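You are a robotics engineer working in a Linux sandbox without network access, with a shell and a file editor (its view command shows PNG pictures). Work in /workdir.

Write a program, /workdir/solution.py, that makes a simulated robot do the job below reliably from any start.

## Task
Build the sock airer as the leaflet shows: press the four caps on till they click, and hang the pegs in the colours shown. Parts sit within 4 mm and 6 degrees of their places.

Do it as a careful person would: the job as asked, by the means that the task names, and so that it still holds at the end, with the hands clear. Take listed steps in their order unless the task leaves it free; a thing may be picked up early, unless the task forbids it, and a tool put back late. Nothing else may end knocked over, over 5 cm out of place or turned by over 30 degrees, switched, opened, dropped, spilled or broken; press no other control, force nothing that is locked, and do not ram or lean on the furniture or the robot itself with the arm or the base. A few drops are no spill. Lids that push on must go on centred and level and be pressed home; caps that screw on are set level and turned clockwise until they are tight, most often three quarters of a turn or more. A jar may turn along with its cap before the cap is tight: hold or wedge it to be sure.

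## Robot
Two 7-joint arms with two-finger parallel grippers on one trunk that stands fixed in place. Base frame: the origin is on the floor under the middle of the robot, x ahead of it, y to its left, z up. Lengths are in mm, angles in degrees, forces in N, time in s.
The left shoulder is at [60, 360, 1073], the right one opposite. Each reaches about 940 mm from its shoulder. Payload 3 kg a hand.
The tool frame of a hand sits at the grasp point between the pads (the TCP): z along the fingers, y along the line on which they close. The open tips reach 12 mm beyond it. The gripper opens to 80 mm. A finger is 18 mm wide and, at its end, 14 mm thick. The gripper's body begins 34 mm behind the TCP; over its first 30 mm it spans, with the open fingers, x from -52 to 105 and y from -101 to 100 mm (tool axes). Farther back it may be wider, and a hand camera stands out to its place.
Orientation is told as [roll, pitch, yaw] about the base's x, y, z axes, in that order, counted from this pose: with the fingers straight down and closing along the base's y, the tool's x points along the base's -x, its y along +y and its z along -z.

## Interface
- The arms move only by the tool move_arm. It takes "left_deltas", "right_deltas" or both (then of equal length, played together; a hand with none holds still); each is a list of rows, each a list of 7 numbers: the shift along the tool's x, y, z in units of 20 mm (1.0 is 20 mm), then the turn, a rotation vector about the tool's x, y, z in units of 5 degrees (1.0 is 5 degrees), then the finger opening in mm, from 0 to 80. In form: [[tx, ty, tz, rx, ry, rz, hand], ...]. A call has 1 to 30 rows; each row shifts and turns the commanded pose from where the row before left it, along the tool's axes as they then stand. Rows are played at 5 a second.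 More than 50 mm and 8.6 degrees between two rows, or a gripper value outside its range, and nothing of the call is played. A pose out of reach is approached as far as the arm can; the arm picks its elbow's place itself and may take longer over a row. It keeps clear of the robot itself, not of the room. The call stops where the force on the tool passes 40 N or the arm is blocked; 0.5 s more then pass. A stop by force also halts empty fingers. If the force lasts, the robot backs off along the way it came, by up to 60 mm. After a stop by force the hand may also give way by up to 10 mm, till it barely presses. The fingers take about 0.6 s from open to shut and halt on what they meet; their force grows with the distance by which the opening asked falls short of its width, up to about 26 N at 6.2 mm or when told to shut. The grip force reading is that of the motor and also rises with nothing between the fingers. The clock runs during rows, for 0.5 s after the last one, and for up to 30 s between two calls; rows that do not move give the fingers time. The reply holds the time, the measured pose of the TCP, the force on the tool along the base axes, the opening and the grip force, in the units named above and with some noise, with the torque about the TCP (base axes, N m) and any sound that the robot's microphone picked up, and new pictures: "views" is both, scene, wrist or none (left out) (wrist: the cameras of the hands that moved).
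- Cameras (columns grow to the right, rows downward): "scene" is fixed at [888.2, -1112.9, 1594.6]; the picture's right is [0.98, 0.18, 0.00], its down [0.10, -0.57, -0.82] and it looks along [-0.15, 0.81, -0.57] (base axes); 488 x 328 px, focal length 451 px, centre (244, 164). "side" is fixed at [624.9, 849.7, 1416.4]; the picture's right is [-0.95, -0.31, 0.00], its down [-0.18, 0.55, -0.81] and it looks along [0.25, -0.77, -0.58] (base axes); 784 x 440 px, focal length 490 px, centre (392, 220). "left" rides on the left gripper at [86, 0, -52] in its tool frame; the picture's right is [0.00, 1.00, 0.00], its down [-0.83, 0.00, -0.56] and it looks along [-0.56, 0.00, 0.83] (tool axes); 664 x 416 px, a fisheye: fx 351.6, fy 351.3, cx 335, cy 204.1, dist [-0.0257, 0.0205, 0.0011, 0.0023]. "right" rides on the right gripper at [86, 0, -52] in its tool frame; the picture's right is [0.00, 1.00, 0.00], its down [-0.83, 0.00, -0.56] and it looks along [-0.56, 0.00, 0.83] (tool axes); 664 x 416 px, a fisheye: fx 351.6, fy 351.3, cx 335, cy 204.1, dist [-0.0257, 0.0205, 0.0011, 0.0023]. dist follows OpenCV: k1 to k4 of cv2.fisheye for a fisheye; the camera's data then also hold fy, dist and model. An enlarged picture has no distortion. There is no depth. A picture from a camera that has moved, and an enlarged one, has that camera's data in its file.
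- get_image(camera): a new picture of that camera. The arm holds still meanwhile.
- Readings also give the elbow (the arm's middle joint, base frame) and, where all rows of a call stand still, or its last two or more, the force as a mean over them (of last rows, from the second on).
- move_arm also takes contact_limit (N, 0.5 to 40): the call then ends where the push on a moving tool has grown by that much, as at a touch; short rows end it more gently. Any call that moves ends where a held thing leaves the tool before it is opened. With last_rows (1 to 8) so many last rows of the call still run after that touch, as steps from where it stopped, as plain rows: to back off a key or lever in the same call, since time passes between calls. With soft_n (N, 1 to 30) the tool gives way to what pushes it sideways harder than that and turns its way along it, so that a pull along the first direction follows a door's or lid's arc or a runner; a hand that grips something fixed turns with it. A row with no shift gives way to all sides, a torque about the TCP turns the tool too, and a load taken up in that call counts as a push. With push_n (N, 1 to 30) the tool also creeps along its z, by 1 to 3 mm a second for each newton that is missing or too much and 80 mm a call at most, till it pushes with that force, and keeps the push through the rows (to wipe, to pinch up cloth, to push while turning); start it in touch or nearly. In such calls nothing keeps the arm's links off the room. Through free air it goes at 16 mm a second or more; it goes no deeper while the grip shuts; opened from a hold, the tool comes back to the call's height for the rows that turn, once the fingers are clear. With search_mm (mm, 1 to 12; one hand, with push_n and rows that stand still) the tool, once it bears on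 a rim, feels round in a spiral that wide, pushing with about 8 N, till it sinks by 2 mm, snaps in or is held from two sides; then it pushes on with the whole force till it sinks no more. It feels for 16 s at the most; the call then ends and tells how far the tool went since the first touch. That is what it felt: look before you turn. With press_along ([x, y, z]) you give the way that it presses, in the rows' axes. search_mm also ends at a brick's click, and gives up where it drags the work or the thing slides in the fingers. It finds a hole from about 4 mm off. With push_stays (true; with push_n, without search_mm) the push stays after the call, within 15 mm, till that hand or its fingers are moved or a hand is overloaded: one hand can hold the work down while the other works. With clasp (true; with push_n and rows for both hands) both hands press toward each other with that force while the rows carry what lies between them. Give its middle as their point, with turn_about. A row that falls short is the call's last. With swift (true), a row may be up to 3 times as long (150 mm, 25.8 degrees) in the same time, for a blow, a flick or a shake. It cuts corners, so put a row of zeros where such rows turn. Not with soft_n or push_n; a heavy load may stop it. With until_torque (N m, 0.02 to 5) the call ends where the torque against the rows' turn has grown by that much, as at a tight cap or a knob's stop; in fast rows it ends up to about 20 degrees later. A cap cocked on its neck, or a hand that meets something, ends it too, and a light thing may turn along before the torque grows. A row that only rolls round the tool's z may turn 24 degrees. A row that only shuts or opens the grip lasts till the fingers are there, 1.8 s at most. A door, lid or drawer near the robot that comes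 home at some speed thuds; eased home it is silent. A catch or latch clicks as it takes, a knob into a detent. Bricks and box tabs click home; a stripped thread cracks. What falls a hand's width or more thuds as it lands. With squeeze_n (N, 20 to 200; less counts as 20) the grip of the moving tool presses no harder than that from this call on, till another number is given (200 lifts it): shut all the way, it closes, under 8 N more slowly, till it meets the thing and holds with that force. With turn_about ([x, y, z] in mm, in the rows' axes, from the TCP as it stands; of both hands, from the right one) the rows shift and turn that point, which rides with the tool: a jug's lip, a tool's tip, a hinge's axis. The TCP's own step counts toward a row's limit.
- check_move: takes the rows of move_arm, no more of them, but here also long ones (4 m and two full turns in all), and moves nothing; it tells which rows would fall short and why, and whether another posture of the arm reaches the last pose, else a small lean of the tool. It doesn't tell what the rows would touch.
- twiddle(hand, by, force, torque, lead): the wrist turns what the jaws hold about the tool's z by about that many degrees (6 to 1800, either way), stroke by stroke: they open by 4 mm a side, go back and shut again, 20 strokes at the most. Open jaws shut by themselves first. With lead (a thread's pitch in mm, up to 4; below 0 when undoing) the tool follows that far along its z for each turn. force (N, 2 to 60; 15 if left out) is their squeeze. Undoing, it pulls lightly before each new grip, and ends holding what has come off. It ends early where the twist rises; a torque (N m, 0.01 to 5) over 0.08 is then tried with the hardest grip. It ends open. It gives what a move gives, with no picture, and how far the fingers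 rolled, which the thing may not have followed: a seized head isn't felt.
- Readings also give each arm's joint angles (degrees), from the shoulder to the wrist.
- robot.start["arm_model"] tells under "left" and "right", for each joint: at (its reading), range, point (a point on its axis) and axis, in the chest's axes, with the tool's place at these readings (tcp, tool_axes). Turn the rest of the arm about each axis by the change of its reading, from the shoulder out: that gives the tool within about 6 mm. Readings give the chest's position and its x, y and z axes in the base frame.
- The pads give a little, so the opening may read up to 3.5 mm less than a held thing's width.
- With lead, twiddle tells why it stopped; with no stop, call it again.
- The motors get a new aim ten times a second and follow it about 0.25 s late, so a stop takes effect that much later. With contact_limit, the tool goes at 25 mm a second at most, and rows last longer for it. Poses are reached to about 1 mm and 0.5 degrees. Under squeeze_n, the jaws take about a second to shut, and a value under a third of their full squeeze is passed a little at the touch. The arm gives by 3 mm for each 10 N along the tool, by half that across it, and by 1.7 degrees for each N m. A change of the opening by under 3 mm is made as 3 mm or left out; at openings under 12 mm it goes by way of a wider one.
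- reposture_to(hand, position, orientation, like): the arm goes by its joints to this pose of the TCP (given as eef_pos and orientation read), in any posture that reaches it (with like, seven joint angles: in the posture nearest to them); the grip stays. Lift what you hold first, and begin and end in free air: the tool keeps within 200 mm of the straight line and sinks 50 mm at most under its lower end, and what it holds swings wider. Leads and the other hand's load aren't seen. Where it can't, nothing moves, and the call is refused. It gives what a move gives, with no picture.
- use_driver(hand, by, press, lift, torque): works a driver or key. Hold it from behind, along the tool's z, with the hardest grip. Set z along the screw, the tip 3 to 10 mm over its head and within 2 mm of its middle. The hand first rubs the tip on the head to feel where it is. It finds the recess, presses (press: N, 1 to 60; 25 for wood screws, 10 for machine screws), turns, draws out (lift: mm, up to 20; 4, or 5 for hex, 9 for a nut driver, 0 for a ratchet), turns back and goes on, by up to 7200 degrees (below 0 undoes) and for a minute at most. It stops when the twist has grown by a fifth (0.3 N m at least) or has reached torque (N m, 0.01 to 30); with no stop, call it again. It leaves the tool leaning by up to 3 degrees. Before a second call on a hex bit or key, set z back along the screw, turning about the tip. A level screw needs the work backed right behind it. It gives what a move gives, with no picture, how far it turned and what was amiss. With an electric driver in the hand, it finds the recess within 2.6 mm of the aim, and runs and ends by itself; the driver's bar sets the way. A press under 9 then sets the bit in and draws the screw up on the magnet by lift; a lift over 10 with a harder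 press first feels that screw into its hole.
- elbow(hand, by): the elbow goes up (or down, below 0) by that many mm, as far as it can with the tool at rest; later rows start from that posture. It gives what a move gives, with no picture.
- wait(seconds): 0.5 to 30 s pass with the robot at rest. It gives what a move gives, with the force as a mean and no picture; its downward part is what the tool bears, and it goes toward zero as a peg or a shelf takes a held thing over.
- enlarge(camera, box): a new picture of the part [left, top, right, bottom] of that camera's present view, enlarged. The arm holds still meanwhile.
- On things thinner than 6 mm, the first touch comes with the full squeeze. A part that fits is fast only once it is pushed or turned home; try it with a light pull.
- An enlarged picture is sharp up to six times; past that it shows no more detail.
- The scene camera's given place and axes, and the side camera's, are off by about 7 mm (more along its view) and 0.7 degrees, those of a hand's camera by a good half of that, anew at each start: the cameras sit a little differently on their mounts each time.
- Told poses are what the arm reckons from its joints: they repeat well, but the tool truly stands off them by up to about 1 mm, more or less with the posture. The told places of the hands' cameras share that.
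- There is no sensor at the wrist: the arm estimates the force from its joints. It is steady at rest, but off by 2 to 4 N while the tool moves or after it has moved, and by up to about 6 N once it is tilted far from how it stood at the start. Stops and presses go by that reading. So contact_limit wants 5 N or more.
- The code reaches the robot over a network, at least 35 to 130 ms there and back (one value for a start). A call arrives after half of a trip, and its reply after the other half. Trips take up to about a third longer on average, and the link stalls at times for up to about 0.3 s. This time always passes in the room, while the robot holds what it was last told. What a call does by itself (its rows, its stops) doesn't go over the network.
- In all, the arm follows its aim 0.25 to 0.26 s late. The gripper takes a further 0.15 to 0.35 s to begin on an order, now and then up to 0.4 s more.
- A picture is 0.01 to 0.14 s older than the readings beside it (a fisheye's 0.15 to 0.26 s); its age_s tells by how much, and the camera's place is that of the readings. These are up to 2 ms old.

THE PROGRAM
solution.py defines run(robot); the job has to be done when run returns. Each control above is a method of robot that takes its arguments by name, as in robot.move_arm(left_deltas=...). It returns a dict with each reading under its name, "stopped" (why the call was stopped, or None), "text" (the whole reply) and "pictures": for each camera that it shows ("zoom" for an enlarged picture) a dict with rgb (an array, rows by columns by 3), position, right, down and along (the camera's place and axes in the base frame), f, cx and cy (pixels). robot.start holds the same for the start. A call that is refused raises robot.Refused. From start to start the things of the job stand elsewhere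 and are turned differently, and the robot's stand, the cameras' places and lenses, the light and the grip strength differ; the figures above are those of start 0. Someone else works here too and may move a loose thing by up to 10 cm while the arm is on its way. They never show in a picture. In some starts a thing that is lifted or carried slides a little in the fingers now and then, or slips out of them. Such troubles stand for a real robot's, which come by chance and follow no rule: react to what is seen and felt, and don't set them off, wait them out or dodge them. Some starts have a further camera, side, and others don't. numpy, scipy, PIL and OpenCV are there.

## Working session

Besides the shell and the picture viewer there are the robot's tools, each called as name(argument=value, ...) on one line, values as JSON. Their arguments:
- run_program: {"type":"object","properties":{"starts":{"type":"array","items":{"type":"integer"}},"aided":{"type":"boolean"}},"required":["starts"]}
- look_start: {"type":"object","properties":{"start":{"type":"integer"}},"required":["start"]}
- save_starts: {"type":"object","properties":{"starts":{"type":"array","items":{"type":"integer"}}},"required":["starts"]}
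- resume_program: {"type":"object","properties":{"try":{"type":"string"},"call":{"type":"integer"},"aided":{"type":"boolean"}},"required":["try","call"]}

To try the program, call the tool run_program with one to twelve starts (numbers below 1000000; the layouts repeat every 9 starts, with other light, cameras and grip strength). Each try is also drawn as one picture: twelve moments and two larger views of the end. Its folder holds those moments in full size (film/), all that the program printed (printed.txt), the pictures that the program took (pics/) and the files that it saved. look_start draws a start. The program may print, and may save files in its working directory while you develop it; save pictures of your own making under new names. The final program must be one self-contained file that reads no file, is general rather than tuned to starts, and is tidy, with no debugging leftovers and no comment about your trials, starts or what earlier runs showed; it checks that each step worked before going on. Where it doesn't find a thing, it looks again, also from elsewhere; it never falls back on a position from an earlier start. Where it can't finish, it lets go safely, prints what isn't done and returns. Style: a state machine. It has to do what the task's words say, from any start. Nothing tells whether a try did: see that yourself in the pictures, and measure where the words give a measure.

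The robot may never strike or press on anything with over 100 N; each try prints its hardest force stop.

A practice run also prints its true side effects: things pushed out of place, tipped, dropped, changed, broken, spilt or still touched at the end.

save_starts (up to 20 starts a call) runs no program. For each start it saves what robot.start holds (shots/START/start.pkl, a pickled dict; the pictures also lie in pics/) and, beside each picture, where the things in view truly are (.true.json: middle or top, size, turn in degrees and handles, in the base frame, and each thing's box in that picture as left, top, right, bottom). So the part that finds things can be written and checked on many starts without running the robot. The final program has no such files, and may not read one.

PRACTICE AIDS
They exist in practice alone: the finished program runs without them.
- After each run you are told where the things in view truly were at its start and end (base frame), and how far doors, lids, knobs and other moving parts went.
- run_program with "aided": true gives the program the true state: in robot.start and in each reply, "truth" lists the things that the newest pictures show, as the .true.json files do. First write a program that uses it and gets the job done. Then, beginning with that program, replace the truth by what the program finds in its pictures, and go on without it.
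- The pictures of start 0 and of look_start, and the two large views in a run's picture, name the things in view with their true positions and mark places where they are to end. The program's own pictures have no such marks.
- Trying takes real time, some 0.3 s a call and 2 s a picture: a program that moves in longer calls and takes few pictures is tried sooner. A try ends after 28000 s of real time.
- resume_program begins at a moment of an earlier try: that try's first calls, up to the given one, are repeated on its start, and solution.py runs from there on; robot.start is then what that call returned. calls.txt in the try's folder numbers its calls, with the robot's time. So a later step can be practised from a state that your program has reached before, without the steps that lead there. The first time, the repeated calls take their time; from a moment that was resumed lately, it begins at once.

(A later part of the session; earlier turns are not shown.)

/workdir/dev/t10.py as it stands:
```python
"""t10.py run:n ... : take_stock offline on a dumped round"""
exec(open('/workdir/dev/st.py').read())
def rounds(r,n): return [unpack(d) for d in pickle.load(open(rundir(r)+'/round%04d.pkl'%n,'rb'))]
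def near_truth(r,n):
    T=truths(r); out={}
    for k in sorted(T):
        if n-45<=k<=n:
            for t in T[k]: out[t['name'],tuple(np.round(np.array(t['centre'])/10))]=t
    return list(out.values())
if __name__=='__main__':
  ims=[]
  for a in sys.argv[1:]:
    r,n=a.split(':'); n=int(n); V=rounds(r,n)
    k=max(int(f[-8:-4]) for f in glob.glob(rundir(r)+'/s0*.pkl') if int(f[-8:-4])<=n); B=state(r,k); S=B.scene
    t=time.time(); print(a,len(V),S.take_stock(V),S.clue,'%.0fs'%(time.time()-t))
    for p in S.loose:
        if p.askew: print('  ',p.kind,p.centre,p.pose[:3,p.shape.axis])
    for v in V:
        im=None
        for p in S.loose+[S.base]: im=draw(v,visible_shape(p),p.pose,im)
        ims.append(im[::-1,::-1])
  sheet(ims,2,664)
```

```bash
cd /workdir; ls; ls src; wc -l src/*.py; ls runs | tail -20; cat /tmp/sb_old.txt | tail -80; ps aux | grep -c sb.py
```

```text
dev
pics
runs
shots
solution.py
src
src_ctx10a
src_ctx11a
src_ctx12a
src_ctx13a
src_ctx4
src_ctx7
src_ctx8a
src_ctx9a
start0
view
a_geometry.py
b_kinematics.py
c_shapes.py
d_vision.py
e_arm.py
f_finding.py
g_scene.py
h_planning.py
hh_hauling.py
hi_fishing.py
i_builder.py
   153 src/a_geometry.py
   140 src/b_kinematics.py
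   238 src/c_shapes.py
   219 src/d_vision.py
   234 src/e_arm.py
   329 src/f_finding.py
   235 src/g_scene.py
   497 src/h_planning.py
   130 src/hh_hauling.py
   261 src/hi_fishing.py
   604 src/i_builder.py
  3040 total
033_start406
033_start407
033_start408
033_start409
033_start410
033_start411
034_start409
035_start406
036_start500
036_start501
036_start502
036_start503
036_start504
036_start505
036_start506
036_start507
036_start508
036_start509
036_start510
036_start511
030_300 561 v4 10s p0.85  clue [peg* [  23 -167   17] e1 m0.88]
030_300 568 v7 15s p0.87  clue [peg* [  22 -170   15] e3 m0.95]
030_300 583 v4 9s p0.88  clue [peg* [  21 -167   16] e2 m0.88]
030_300 590 v7 13s p0.88  clue [peg* [  22 -170   15] e3 m0.95]
030_300 605 v4 10s p0.87  clue [peg* [  22 -167   16] e1 m0.88]
030_300 612 v7 14s p0.87  clue [peg* [  22 -170   15] e3 m0.96]
030_303 82 v4 14s b0.71 c0.79 l0.84 p0.60 r0.90  
030_303 477 v4 13s p0.69  clue [peg* [33 77 14] e1 m0.83]
030_303 484 v7 12s p0.76  clue [peg* [34 77 14] e1 m0.83]
030_303 502 v4 13s p0.70  clue [peg* [29 73 14] e1 m0.90]
030_303 508 v7 13s p0.66  clue [peg* [33 77 14] e1 m0.90] [peg* [ 141 -239  103] e62 m0.66]
2
```

```bash
ps aux | grep -v grep | grep -E "sb.py|python" | head; wc -l /tmp/sb_old.txt; cd /workdir/dev; wc -w cases.txt; cat sb.py; cat /tmp/sb_old.txt | head -70
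```

```text
12 /tmp/sb_old.txt
14 cases.txt
"""stock benchmark: sb.py [-v] run[:n] ..."""
exec(open('/workdir/dev/t10.py').read().split("if __name__")[0])
import os
def cases(a):
    if ':' in a: r,n=a.split(':'); return [(r,int(k)) for k in n.split(',')]
    return [(a,int(f[-8:-4])) for f in sorted(glob.glob(rundir(a)+'/round*.pkl'))]
def truth_at(r,n):
    T=truths(r); out=[]; first=max([k for k in [int(l.split('#')[1].split()[0]) for l in open(rundir(r)+'/log.txt') if l.startswith(('RECOVER','LAY_DOWN'))] if k<=n]+[0])
    for k in sorted(T):
        if first<k<=n: out+=[t for t in T[k] if not any(t['name']==u['name'] and np.linalg.norm(np.subtract(t['centre'],u['centre']))<4 for u in out)]
    return out
def fix(B):
    B.scene.__dict__.setdefault('clue',None); B.detours=0
    for a in B.arms: a.__dict__.setdefault('span',0)
    return B
def err(p,T):
    return min((np.linalg.norm(p.centre-t['centre']) for t in T if p.kind in t['name'].split()[-1] and (p.kind!='peg' or p.colour in t['name'])),default=-1)
def scene_at(r,n):
    k=max(int(f[-8:-4]) for f in glob.glob(rundir(r)+'/s0*.pkl') if int(f[-8:-4])<=n); B=fix(state(r,k))
    B.scene.loose=[p for p in B.scene.loose if p.centre[2]<TABLE+47 or p.askew]
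    return B
if __name__=='__main__':
    MARK={}
    def spy(name):
        f=getattr(TableMap,name)
        def g(s,p,*a,**k):
            m=f(s,p,*a,**k); MARK[id(p)]=(m,p); return m
        setattr(TableMap,name,g)
    spy('examine'); spy('examine_in_space')
    for a in sys.argv[1:]:
        for r,n in cases(a):
            V=rounds(r,n); B=scene_at(r,n); S=B.scene; T=truth_at(r,n); t=time.process_time(); MARK.clear()
            try: miss=S.take_stock(V)
            except Trouble as e: print(r,n,e); continue
            low={}
            for p in S.loose: low[p.kind]=min(low.get(p.kind,9),MARK.get(id(p),(0,))[0])
            print(r,n,'v%d'%len(V),'%.0fs'%(time.process_time()-t),' '.join('%s%.2f'%(k[0],m) for k,m in sorted(low.items())),'MISS %s'%miss if miss else '','clue' if S.clue is not None else '',
                  *['[%s%s %s e%.0f m%.2f]'%(p.kind,'*'*p.askew,np.round(place(inverse(S.base.pose),p.centre)).astype(int),err(p,T),MARK.get(id(p),(0,))[0]) for p in S.loose if p.askew or (err(p,T)>7 and not p.in_block) or p.kind in('cap','peg') and not p.upright or id(p) not in MARK],flush=True)
030_300 561 v4 10s p0.85  clue [peg* [  23 -167   17] e1 m0.88]
030_300 568 v7 15s p0.87  clue [peg* [  22 -170   15] e3 m0.95]
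030_300 583 v4 9s p0.88  clue [peg* [  21 -167   16] e2 m0.88]
030_300 590 v7 13s p0.88  clue [peg* [  22 -170   15] e3 m0.95]
030_300 605 v4 10s p0.87  clue [peg* [  22 -167   16] e1 m0.88]
030_300 612 v7 14s p0.87  clue [peg* [  22 -170   15] e3 m0.96]
030_303 82 v4 14s b0.71 c0.79 l0.84 p0.60 r0.90  
030_303 477 v4 13s p0.69  clue [peg* [33 77 14] e1 m0.83]
030_303 484 v7 12s p0.76  clue [peg* [34 77 14] e1 m0.83]
030_303 502 v4 13s p0.70  clue [peg* [29 73 14] e1 m0.90]
030_303 508 v7 13s p0.66  clue [peg* [33 77 14] e1 m0.90] [peg* [ 141 -239  103] e62 m0.66]
030_303 520 v4 9s p0.71  clue [peg* [33 74 14] e1 m0.88]
```

```bash
cd /workdir/src; cat a_geometry.py b_kinematics.py c_shapes.py
```

```text
"""Builds the sock airer that the leaflet shows.

The job runs as a state machine (class Builder).  Lengths are in mm, angles in
degrees, poses are 4 x 4 matrices in the robot's base frame.
"""
import itertools
from collections import Counter
from contextlib import contextmanager, suppress
from dataclasses import dataclass, field, replace
from enum import Enum, auto

import cv2
import numpy as np
from scipy.spatial.transform import Rotation

# --------------------------------------------------------------------------
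# Geometry
# --------------------------------------------------------------------------

X, Y, UP = np.eye(3)
FINGERS_DOWN = np.diag([-1.0, 1.0, -1.0])


class Trouble(Exception):
    """A step did not work out; the state machine looks again and retries."""


def unit(v):
    v = np.asarray(v, float)
    return v / np.maximum(np.linalg.norm(v, axis=-1, keepdims=True), 1e-9)


def turn(axis, degrees):
    return Rotation.from_rotvec(np.radians(degrees) * np.asarray(axis, float)).as_matrix()


def pose_of(position=(0, 0, 0), axes=np.eye(3)):
    pose = np.eye(4)
    pose[:3, :3], pose[:3, 3] = axes, position
    return pose


def flat_pose(x, y, z, yaw):
    return pose_of((x, y, z), turn(UP, yaw))


def shifted(pose, by):
    pose = np.array(pose, float)
    pose[..., :3, 3] += by
    return pose


def raised(pose, by):
    return shifted(pose, by * UP)


def inverse(pose):
    return np.linalg.inv(pose)


def place(pose, points):
    return np.asarray(points, float) @ pose[:3, :3].T + pose[:3, 3]


def heading(vector):
    return np.degrees(np.arctan2(vector[1], vector[0]))


def direction(degrees):
    return turn(UP, degrees) @ X


def wrapped(degrees, period=360.0):
    return (degrees + period / 2) % period - period / 2


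def angle_between(a, b):
    return np.degrees(np.arccos(np.clip(unit(a) @ unit(b), -1, 1)))


def apart(a, b):
    """Distance and angle between two poses."""
    angle = Rotation.from_matrix(a[:3, :3].T @ b[:3, :3]).magnitude()
    return np.linalg.norm(a[:3, 3] - b[:3, 3]), np.degrees(angle)


def aligning(a, b):
    """The shortest rotation that takes direction a to direction b."""
    axis = np.cross(a, b)
    if np.linalg.norm(axis) < 1e-6:
        axis = np.cross(a, X if abs(unit(a)[0]) < 0.9 else Y)
    return turn(unit(axis), angle_between(a, b))


def hand_axes(yaw, lean=0.0):
    """Tool axes: straight down, turned by yaw, then leant so that the camera rises."""
    return turn(UP, yaw) @ turn(Y, lean) @ FINGERS_DOWN


def grid(*ranges):
    return np.array(list(itertools.product(*ranges)), float)


class Boxes:
    """A set of oriented boxes, for clearances and lines of sight."""
    FAR = 110.0

    def __init__(self, items):
        self.poses = np.array([pose for pose, _ in items]).reshape(-1, 4, 4)
        self.halves = np.array([half for _, half in items], float).reshape(-1, 3)
        self.spans = np.einsum("nab,nb->na", np.abs(self.poses[:, :3, :3]), self.halves)

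    def distance(self, points):
        """Signed distance from each point to the nearest box, up to FAR."""
        points = np.asarray(points, np.float32)
        flat = points.reshape(-1, 3)
        nearest = np.full(len(flat), self.FAR, np.float32)
        low, high = flat.min(0, initial=1e9) - self.FAR, flat.max(0, initial=-1e9) + self.FAR
        near = np.all((self.poses[:, :3, 3] + self.spans > low) & (self.poses[:, :3, 3] - self.spans < high), axis=1)
        for pose, half in zip(self.poses[near].astype(np.float32), self.halves[near].astype(np.float32)):
            a, b, c = (np.abs((flat - pose[:3, 3]) @ pose[:3, :3]) - half).T
            outside = np.sqrt(np.maximum(a, 0) ** 2 + np.maximum(b, 0) ** 2 + np.maximum(c, 0) ** 2)
            nearest = np.minimum(nearest, outside + np.minimum(np.maximum(np.maximum(a, b), c), 0))
        return nearest.reshape(points.shape[:-1])

    def first_hit(self, eye, rays, margin=0.0):
        """How far each ray runs from the eye before it meets a box."""
        nearest = np.full(len(rays), 1e4)
        for pose, half in zip(self.poses, self.halves + margin):
            start, ray = (eye - pose[:3, 3]) @ pose[:3, :3], rays @ pose[:3, :3] + 1e-12
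            a, b = (-half - start) / ray, (half - start) / ray
            enter, leave = np.minimum(a, b).max(1), np.maximum(a, b).min(1)
            nearest = np.where((enter < leave) & (leave > 0), np.minimum(enter, nearest), nearest)
        return nearest

    def hide(self, eye, points, margin=0.0):
        """Which points have a box between them and the eye."""
        return self.first_hit(eye, unit(points - eye), margin) < np.linalg.norm(points - eye, axis=1) - 1.5 * margin


def box(xs, ys, zs):
    """An axis-parallel box as (pose, half sizes)."""
    spans = np.array([xs, ys, zs], float)
    return pose_of(spans.mean(1)), np.abs(spans[:, 1] - spans[:, 0]) / 2


def widened(items, by):
    return [(pose, half + by) for pose, half in items]


def placed_boxes(pose, items):
    return [(pose @ local, half) for local, half in items]


# --------------------------------------------------------------------------
# The arm's kinematics and bulk
# --------------------------------------------------------------------------

TIP = 12.1            # how far the finger tips reach beyond the TCP
FINGER_HALF = 9.0     # half of a finger's width
REST_POSTURE = np.array([0.0, 30.0, 0.0, 120.0, 0.0, 40.0, 0.0])
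ELBOW_BEND = 46.0     # least bend of the elbow; straighter, the arm sticks
SWIVEL_STEP = 22.0    # of all joints together; the tool hardly stirs in so short a step


def balls(points, radius):
    return np.c_[points, np.full(len(points), radius)]


def finger_balls(opening):
    tips = grid((-7, 0, 7), (2, 7, 12.4), (10.1, 4, -3))
    shanks = grid((-6, 6), (5, 16), (-14,)), grid((-6, 6), (8, 22), (-27,))
    one = np.vstack([balls(tips, 2), balls(shanks[0], 5), balls(shanks[1], 6)])
    one[:, 1] += opening / 2
    return np.vstack([one, one * (1, -1, 1, 1)])


PALM_BALLS = np.vstack([
    balls(grid((-9, 9), np.linspace(-88, 88, 9), (-48,)), 14),
    balls(grid((0,), np.linspace(-72, 72, 5), (-78,)), 32),
    balls(grid((-38,), (-14, 14), (-58, -78, -98)), 15),
    [(92, 0, -62, 21), (70, 0, -82, 11), (50, 0, -96, 11)],
    balls(grid((0,), (0,), (-130, -170, -210, -245)), 52),
    balls(grid((0,), (-60, 60), (-122,)), 30)])


def hand_boxes(opening):
    """What the hand hides from its own camera, in the tool frame."""
    items = [box((-32, 32), (-102, 102), (-105, -38)), box((-18, 18), (-102, 102), (-40, -33))]
    for side in (1, -1):
        inner = opening / 2
        items.append(box((-9.5, 9.5), (side * inner, side * (inner + 14.5)), (-10, 9.5)))
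        items.append(box((-11, 11), (side * (inner + 6), side * (inner + 28)), (-36, -6)))
    return items


class Kinematics:
    """Forward and inverse kinematics of one arm, for many poses at a time."""

    def __init__(self, model, chest, inward):
        self.at = np.array(model["at"], float)
        self.low, self.high = np.array(model["range"], float).T
        self.points = place(chest, model["point"])
        self.axes = unit(np.array(model["axis"]) @ chest[:3, :3].T)
        axes = Rotation.from_matrix(np.array(model["tool_axes"]).T).as_matrix()
        self.tool = chest @ pose_of(model["tcp"], axes)
        self.shoulder = self.points[0]
        self.link_balls = self._link_balls(inward)

    def _link_balls(self, inward):
        """Balls round the forearm and wrist; the forearm's strut lies on the inner side."""
        wrist, back = self.points[5], unit(self.points[3] - self.points[5])
        along = self.axes[4] * np.sign(self.axes[4] @ back)
        strut = self.axes[5] * np.sign(self.axes[5] @ self.axes[3]) * inward
        spots = [(0, -5, 58), (0, 35, 58), (0, 75, 55), (55, 85, 42), (110, 80, 40), (165, 55, 52),
                 (215, 10, 62), (280, 0, 62), (345, 0, 62)]
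        items = [(*(wrist + a * along + b * strut), r) for a, b, r in spots]
        return np.array(items + [(*(self.points[3] + b * strut), 68) for b in (-50, 50)])

    def links(self, joints):
        """The motion of each link from the model's posture: (7, n, 4, 4)."""
        motion, result = np.broadcast_to(np.eye(4), (len(joints), 4, 4)), []
        for point, axis, angle in zip(self.points, self.axes, np.radians(joints - self.at).T):
            cross = np.cross(np.eye(3), axis)
            step = np.tile(np.eye(4), (len(joints), 1, 1))
            step[:, :3, :3] += (np.sin(angle)[:, None, None] * cross
                                + (1 - np.cos(angle))[:, None, None] * (cross @ cross))
            step[:, :3, 3] = point - step[:, :3, :3] @ point
            motion = motion @ step
            result.append(motion)
        return np.array(result)

    def _linearised(self, joints, poses):
        links = self.links(joints)
        tool = links[-1] @ self.tool
        axes = np.einsum("jnab,jb->nja", links[:, :, :3, :3], self.axes)
        points = np.einsum("jnab,jb->nja", links[:, :, :3, :3], self.points)
        points += links[:, :, :3, 3].transpose(1, 0, 2)
        jacobian = np.concatenate([np.cross(axes, tool[:, None, :3, 3] - points) / 400, axes], 2)
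        turns = Rotation.from_matrix(poses[:, :3, :3] @ tool[:, :3, :3].transpose(0, 2, 1)).as_rotvec()
        return jacobian.transpose(0, 2, 1), np.c_[(poses[:, :3, 3] - tool[:, :3, 3]) / 400, turns]

    def first_guess(self, poses):
        joints = np.tile(self.at, (len(poses), 1))
        joints[:, :6] = (0, 35, 0, 95, 0, 50)
        offset = poses[:, :3, 3] - self.shoulder
        joints[:, 0] = np.degrees(np.arctan2(offset[:, 1], offset[:, 0])) * np.sign(self.axes[0][2])
        links = self.links(joints)
        change = (links[-1] @ self.tool)[:, :3, :3].transpose(0, 2, 1) @ poses[:, :3, :3]
        roll = np.degrees(np.arctan2(change[:, 1, 0] - change[:, 0, 1], change[:, 0, 0] + change[:, 1, 1]))
        middle = (self.low[6] + self.high[6]) / 2
        roll *= np.sign(self.axes[6] @ self.tool[:3, 2])
        joints[:, 6] = middle + wrapped(joints[:, 6] + roll - middle)
        return joints

    def solve(self, poses, guess=None, rounds=30, easing=0.4):
        """Easy postures for these poses, and their margins in degrees."""
        poses = np.asarray(poses)
        joints = self.first_guess(poses) if guess is None else np.array(guess, float)
        for _ in range(rounds):
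            jacobian, error = self._linearised(joints, poses)
            pull = -easing * np.radians(joints - REST_POSTURE)
            rest = error - np.einsum("nab,nb->na", jacobian, pull)
            gram = jacobian @ jacobian.transpose(0, 2, 1) + 1e-4 * np.eye(6)
            step = pull + np.einsum("nab,na->nb", jacobian, np.linalg.solve(gram, rest[..., None])[..., 0])
            joints += np.degrees(step / np.maximum(1, np.abs(step).max(1, keepdims=True) / 0.35))
            joints[:, 3] = np.maximum(joints[:, 3], ELBOW_BEND - 10)
        margins = np.minimum(joints - self.low, self.high - joints).min(1) - 8
        margins = np.minimum(margins, joints[:, 3] - ELBOW_BEND)
        missed = np.linalg.norm(self._linearised(joints, poses)[1], axis=1) > 0.02
        return joints, np.where(missed, -90.0, margins)

    def along(self, starts, path):
        """The postures and margins on a path from each start: the arm turns its joints no more than it must."""
        steps = [(starts, None)]
        for pose in path:
            steps.append(self.solve([pose] * len(starts), steps[-1][0], 2, easing=0))
        return tuple(map(np.array, zip(*steps[1:])))

    def swivels(self, joints, pose):
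        """Postures and margins at this pose, with the elbow swung step by step to one side, and to the other."""
        poses, steps, ways = np.array([pose, pose]), [(np.array([joints, joints]), None)], np.outer((1, -1), np.ones(7))
        for _ in range(6):
            idle = np.linalg.svd(self._linearised(steps[-1][0], poses)[0])[2][:, -1]
            ways = idle * np.sign(np.sum(idle * ways, axis=1, keepdims=True))
            steps.append(self.solve(poses, steps[-1][0] + SWIVEL_STEP * ways, 3, easing=0))
        return tuple(map(np.array, zip(*steps[1:])))

    def arm_balls(self, joints):
        """Centres of the forearm's balls in these postures: (n, balls, 3)."""
        forearm = self.links(joints)[4]
        return self.link_balls[:, :3] @ forearm[:, :3, :3].transpose(0, 2, 1) + forearm[:, None, :3, 3]


# --------------------------------------------------------------------------
# The parts of the kit
# --------------------------------------------------------------------------

TABLE = 740.0
TRAY_HALF = np.array([95.8, 151.0])
TRAY_FLOOR, TRAY_RIM, SOCKET_TOP = 6.0, 16.6, 35.8
SOCKET_X, SOCKET_Y, SOCKET_HALF, MOUTH_HALF = 73.0, 128.0, 11.4, 8.3
LEG_SHOULDER, LEG_LENGTH = 174.0, 212.0
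SLAT = 12.0           # thickness of rails and bars
PEG_HOLES = (75.0, 25.0, -25.0, -75.0)
PEG_NECK, PEG_LENGTH, PEG_IN_BLOCK = 68.0, 84.0, 4.0
CAP_HEIGHT = 19.5
BLOCK_HEIGHT, BLOCK_MARGIN = 32.0, 21.0
LEAFLET_HEIGHT = 270.0
ROWS = {"far": SOCKET_X, "near": -SOCKET_X}
SIDES = {"right": -SOCKET_Y, "left": SOCKET_Y}

# Colours as log(R/G) and log(B/G) less those of the table, and how far they may stray.
COLOURS = {
    "table": (0.0, 0.0, 0.10), "teal": (-1.05, 0.21, 0.62), "white": (-0.20, 0.20, 0.15),
    "grey": (-0.27, 0.28, 0.17), "wood": (0.03, -0.15, 0.11), "red": (0.90, 0.10, 0.42),
    "yellow": (0.03, -1.05, 0.55), "purple": (0.17, 0.85, 0.36), "blue": (-0.58, 0.73, 0.36)}
PEG_COLOURS = ("red", "yellow", "purple", "blue")
PEG_FADE = {"red": 0.2, "yellow": 0.55, "purple": 0.25, "blue": 0.4}      # the likeness that is left on a peg's outline


def ring(radius, z, centre=(0, 0), count=32):
    angles = np.linspace(0, 2 * np.pi, count, endpoint=False)
    return np.c_[centre[0] + radius * np.cos(angles), centre[1] + radius * np.sin(angles), np.full(count, z)]


def lathe(*profile):
    return np.vstack([ring(radius, z) for radius, z in profile])


def rounded(half_x, half_y, radius, z):
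    """The corners of a rectangle with rounded corners, counter-clockwise."""
    arcs = []
    for quarter, (sx, sy) in enumerate(((1, 1), (-1, 1), (-1, -1), (1, -1))):
        angles = np.radians(90 * quarter + np.linspace(0, 90, 5))
        arcs.append(np.c_[sx * (half_x - radius) + radius * np.cos(angles),
                          sy * (half_y - radius) + radius * np.sin(angles), np.full(5, z)])
    return np.vstack(arcs)


def along_loop(corners, spacing):
    """Evenly spaced points on a closed line, and its tangents there."""
    loop = np.vstack([corners, corners[:1]])
    steps = np.diff(loop, axis=0)
    run = np.r_[0, np.cumsum(np.linalg.norm(steps, axis=1))]
    at = np.arange(spacing / 2, run[-1], spacing)
    index = np.searchsorted(run, at) - 1
    return loop[index] + unit(steps[index]) * (at - run[index])[:, None], unit(steps[index])


def face_edges(loops):
    """Edge points of a flat face, as rows of point, way out of the face, and face normal."""
    rows = []
    for corners, spacing, is_hole, normal in loops:
        points, tangents = along_loop(corners, spacing)
        out = np.cross(tangents, UP) * (-1 if is_hole else 1)
        rows.append(np.c_[points, out, np.tile(normal, (len(points), 1))])
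    return np.vstack(rows)


@dataclass
class Shape:
    """What a part looks like and how much room it takes, in its own frame."""
    solids: list                 # convex pieces, for the outline
    boxes: list                  # for clearances and lines of sight
    creases: np.ndarray = field(default_factory=lambda: np.zeros((0, 9)))
    axis: int = 2                # the long axis, or the axis of a round part
    width: float = 0.0           # across the fingers

    def __post_init__(self):
        self.corners = np.vstack(self.solids or [self.creases[:, :3]])
        self.centre = (self.corners.min(0) + self.corners.max(0)) / 2
        skins = [place(pose, grid(*[np.linspace(-h, h, max(2, int(h / 7) + 1)) for h in half]))
                 for pose, half in self.boxes]
        self.skin = np.vstack(skins or [self.corners])
        self.length = np.ptp(self.corners[:, self.axis])
        self.core = self.centre + np.outer(np.linspace(-0.45, 0.45, 19), self.length * np.eye(3)[self.axis])


def tiles(corners, along_x, along_y):
    """Cuts a slab into pieces, which stay convex in a fisheye's picture."""
    xs, ys = (np.linspace(corners[:, k].min(), corners[:, k].max(), n + 1) for k, n in enumerate((along_x, along_y)))
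    return [np.unique(np.clip(corners, (xs[i], ys[j], -1e3), (xs[i + 1], ys[j + 1], 1e3)), axis=0)
            for i in range(along_x) for j in range(along_y)]


def slat_shape(half_length, half_width, holes):
    loops = []
    for side in (1, -1):
        z = side * SLAT / 2
        loops.append((rounded(half_length, half_width, 6, z), 4.0, False, side * UP))
        loops += [(ring(radius, z, (x, 0)), 1.3, True, side * UP) for x, radius in holes]
    body = np.vstack([rounded(half_length, half_width, 6, z) for z in (-SLAT / 2, SLAT / 2)])
    bulk = box((-half_length, half_length), (-half_width, half_width), (-SLAT / 2, SLAT / 2))
    return Shape(tiles(body, 5, 1), [bulk], face_edges(loops), axis=0, width=2 * half_width)


def socket_edges():
    """The edges round a socket's top, and those at the foot of the chamfer in its mouth."""
    rows = []
    for out in map(direction, (0, 90, 180, 270)):
        across = np.linspace(-0.9, 0.9, 14)[:, None] * np.cross(UP, out)
        rows.append(np.c_[SOCKET_HALF * (out + across) + SOCKET_TOP * UP, np.tile((*-UP, *out), (14, 1))])
        rows.append(np.c_[MOUTH_HALF * (out + across) + (SOCKET_TOP - 1.7) * UP,
                          np.tile((*-out, *unit(UP - out)), (14, 1))])
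    return np.vstack(rows)


def base_shape():
    hx, hy = TRAY_HALF
    levels = ((3.5, 0.0), (2.6, 2.0), (0.0, TRAY_RIM - 1.2), (1.0, TRAY_RIM))
    tray = np.vstack([rounded(hx - inset, hy - inset, 11 - inset, z) for inset, z in levels])
    solids, creases = tiles(tray, 3, 5), []
    boxes = [box((-hx, hx), (-hy, hy), (0, TRAY_FLOOR))]
    for side in (1, -1):
        boxes.append(box((side * (hx - 3), side * hx), (-hy, hy), (0, TRAY_RIM)))
        boxes.append(box((-hx, hx), (side * (hy - 3), side * hy), (0, TRAY_RIM)))
    for x, y in grid((SOCKET_X, -SOCKET_X), (SOCKET_Y, -SOCKET_Y)):
        xs, ys = (x - SOCKET_HALF, x + SOCKET_HALF), (y - SOCKET_HALF, y + SOCKET_HALF)
        solids.append(grid(xs, ys, (TRAY_FLOOR, SOCKET_TOP)))
        boxes.append(box(xs, ys, (0, SOCKET_TOP)))
        creases.append(socket_edges() + np.r_[x, y, np.zeros(7)])
    return Shape(solids, boxes, np.vstack(creases), axis=1)


def leg_shape():
    def square(half, *heights):
        return grid((-half, half), (-half, half), heights)
    solids = [np.vstack([square(6, 0), square(8, 3, 60)]), square(8, 60, 120), square(8, 120, LEG_SHOULDER),
              lathe((5, LEG_SHOULDER), (5, LEG_LENGTH - 6), (1.9, LEG_LENGTH))]
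    boxes = [box((-8, 8), (-8, 8), (0, LEG_SHOULDER)), box((-5, 5), (-5, 5), (LEG_SHOULDER, LEG_LENGTH))]
    return Shape(solids, boxes, width=16.0)


def peg_shape(sunk=0.0):
    tip = ((5.9, sunk),) if sunk else ((3.2, 0), (5, 4), (5.9, 9))
    solids = [lathe(*tip, (5.9, PEG_NECK)),
              lathe((8.8, PEG_NECK), (10, PEG_NECK + 2), (10, PEG_LENGTH - 4.6), (7, PEG_LENGTH))]
    boxes = [box((-5.5, 5.5), (-5.5, 5.5), (0, PEG_NECK)), box((-9.5, 9.5), (-9.5, 9.5), (PEG_NECK, PEG_LENGTH))]
    return Shape(solids, boxes, width=20.0)


def cap_shape():
    solid = lathe((9.9, 0), (9.9, CAP_HEIGHT - 4.2), (8.6, CAP_HEIGHT - 1.7), (6.7, CAP_HEIGHT))
    bore = face_edges([(ring(6, 0), 1.3, True, -UP)])
    return Shape([solid], [box((-9.5, 9.5), (-9.5, 9.5), (0, CAP_HEIGHT))], bore, width=20.0)


def finger_shape(opening):
    """The edges of the black pads and grey fingers; the way out leads to the darker side."""
    edges = (((9, 9.45, -4.7), (9, 9.45, 8.3), -Y), ((9, 14.25, -4.7), (9, 14.25, 8.3), Y),
             ((9, 2.5, 9.3), (9, 8.4, 9.3), -UP), ((9, 10.4, 9.3), (9, 13.2, 9.3), UP),
             ((-9, 3, -5.6), (-9, 7.5, -5.6), UP), ((9, 16.7, -7.55), (9, 24.7, -20.05), (0, 0.84, 0.54)))
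    rows = []
    for start, end, out in edges:
        points = np.linspace(start, end, int(np.linalg.norm(np.subtract(end, start)) / 0.7))
        rows.append(np.c_[points + opening / 2 * Y, np.tile((*out, *X), (len(points), 1))])
    rows = np.vstack(rows)
    return Shape([], [], np.vstack([rows, rows * np.tile((1, -1, 1), 3)]))


SHAPES = {
    "base": base_shape(), "leg": leg_shape(), "peg": peg_shape(), "cap": cap_shape(),
    "rail": slat_shape(86, 11, [(SOCKET_X, 5.7), (-SOCKET_X, 5.7)]),
    "bar": slat_shape(141, 13, [(SOCKET_Y, 5.5), (-SOCKET_Y, 5.5)] + [(x, 6.4) for x in PEG_HOLES])}
PEG_ABOVE_BLOCK = peg_shape(BLOCK_HEIGHT - PEG_IN_BLOCK)
KIT_COLOURS = {"base": "teal", "leg": "white", "rail": "grey", "bar": "wood", "cap": "teal"}


# How a part can rest on a level surface: its pose above that surface.
ON_ITS_SIDE = turn(Y, -90)
LYING = {
    "rail": pose_of(SLAT / 2 * UP), "bar": pose_of(SLAT / 2 * UP), "leg": pose_of((LEG_LENGTH / 2, 0, 8), ON_ITS_SIDE),
    "cap": pose_of((CAP_HEIGHT / 2, 0, 10), ON_ITS_SIDE), "peg": pose_of((PEG_LENGTH / 2, 0, 5.5), turn(Y, -86.3))}
CAP_ON_ITS_CHAMFER = pose_of((6.5, 0, 19), turn(Y, -138))
CAP_UPSIDE_DOWN = pose_of(CAP_HEIGHT * UP, turn(Y, 180))
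RESTING = {kind: [pose] for kind, pose in LYING.items()} | {
    "cap": [np.eye(4), LYING["cap"], CAP_ON_ITS_CHAMFER, CAP_UPSIDE_DOWN],
    "peg": [pose_of(PEG_IN_BLOCK * UP), LYING["peg"]]}
TIPPING_PEG = pose_of((24, 0, 2), turn(Y, -35))       # let go at this tilt, a peg tips over onto its side
LAID_DOWN = RESTING | {"cap": RESTING["cap"][:3], "peg": [LYING["peg"], TIPPING_PEG]}


def toppled(kind, pose, floor):
    """The part's pose if it lay on its side on that floor, pointing the same way."""
    shape = SHAPES[kind]
    return flat_pose(*place(pose, shape.centre)[:2], floor, heading(-pose[:3, shape.axis])) @ LYING[kind]


@dataclass(eq=False)
class Part:
    kind: str
    colour: str
    pose: np.ndarray
    askew: bool = False      # it has fallen on something, and is not level on the table

    @property
    def shape(self):
        return SHAPES[self.kind]

    @property
    def centre(self):
        return place(self.pose, self.shape.centre)

    @property
    def boxes(self):
        return placed_boxes(self.pose, self.shape.boxes)

    @property
    def skin(self):
        return place(self.pose, self.shape.skin)

    @property
    def core(self):
        return place(self.pose, self.shape.core)

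    @property
    def upright(self):
        return self.pose[2, 2] > 0.9

    @property
    def in_block(self):
        return self.kind == "peg" and self.upright and not self.askew

    @property
    def off_level(self):
        """How far the part is from resting on the table."""
        return min(np.abs(self.core - place(resting, self.shape.core) - TABLE)[:, 2].max() for resting in RESTING[self.kind])

    def is_like(self, other):
        return (self.kind, self.colour) == (other.kind, other.colour)
```

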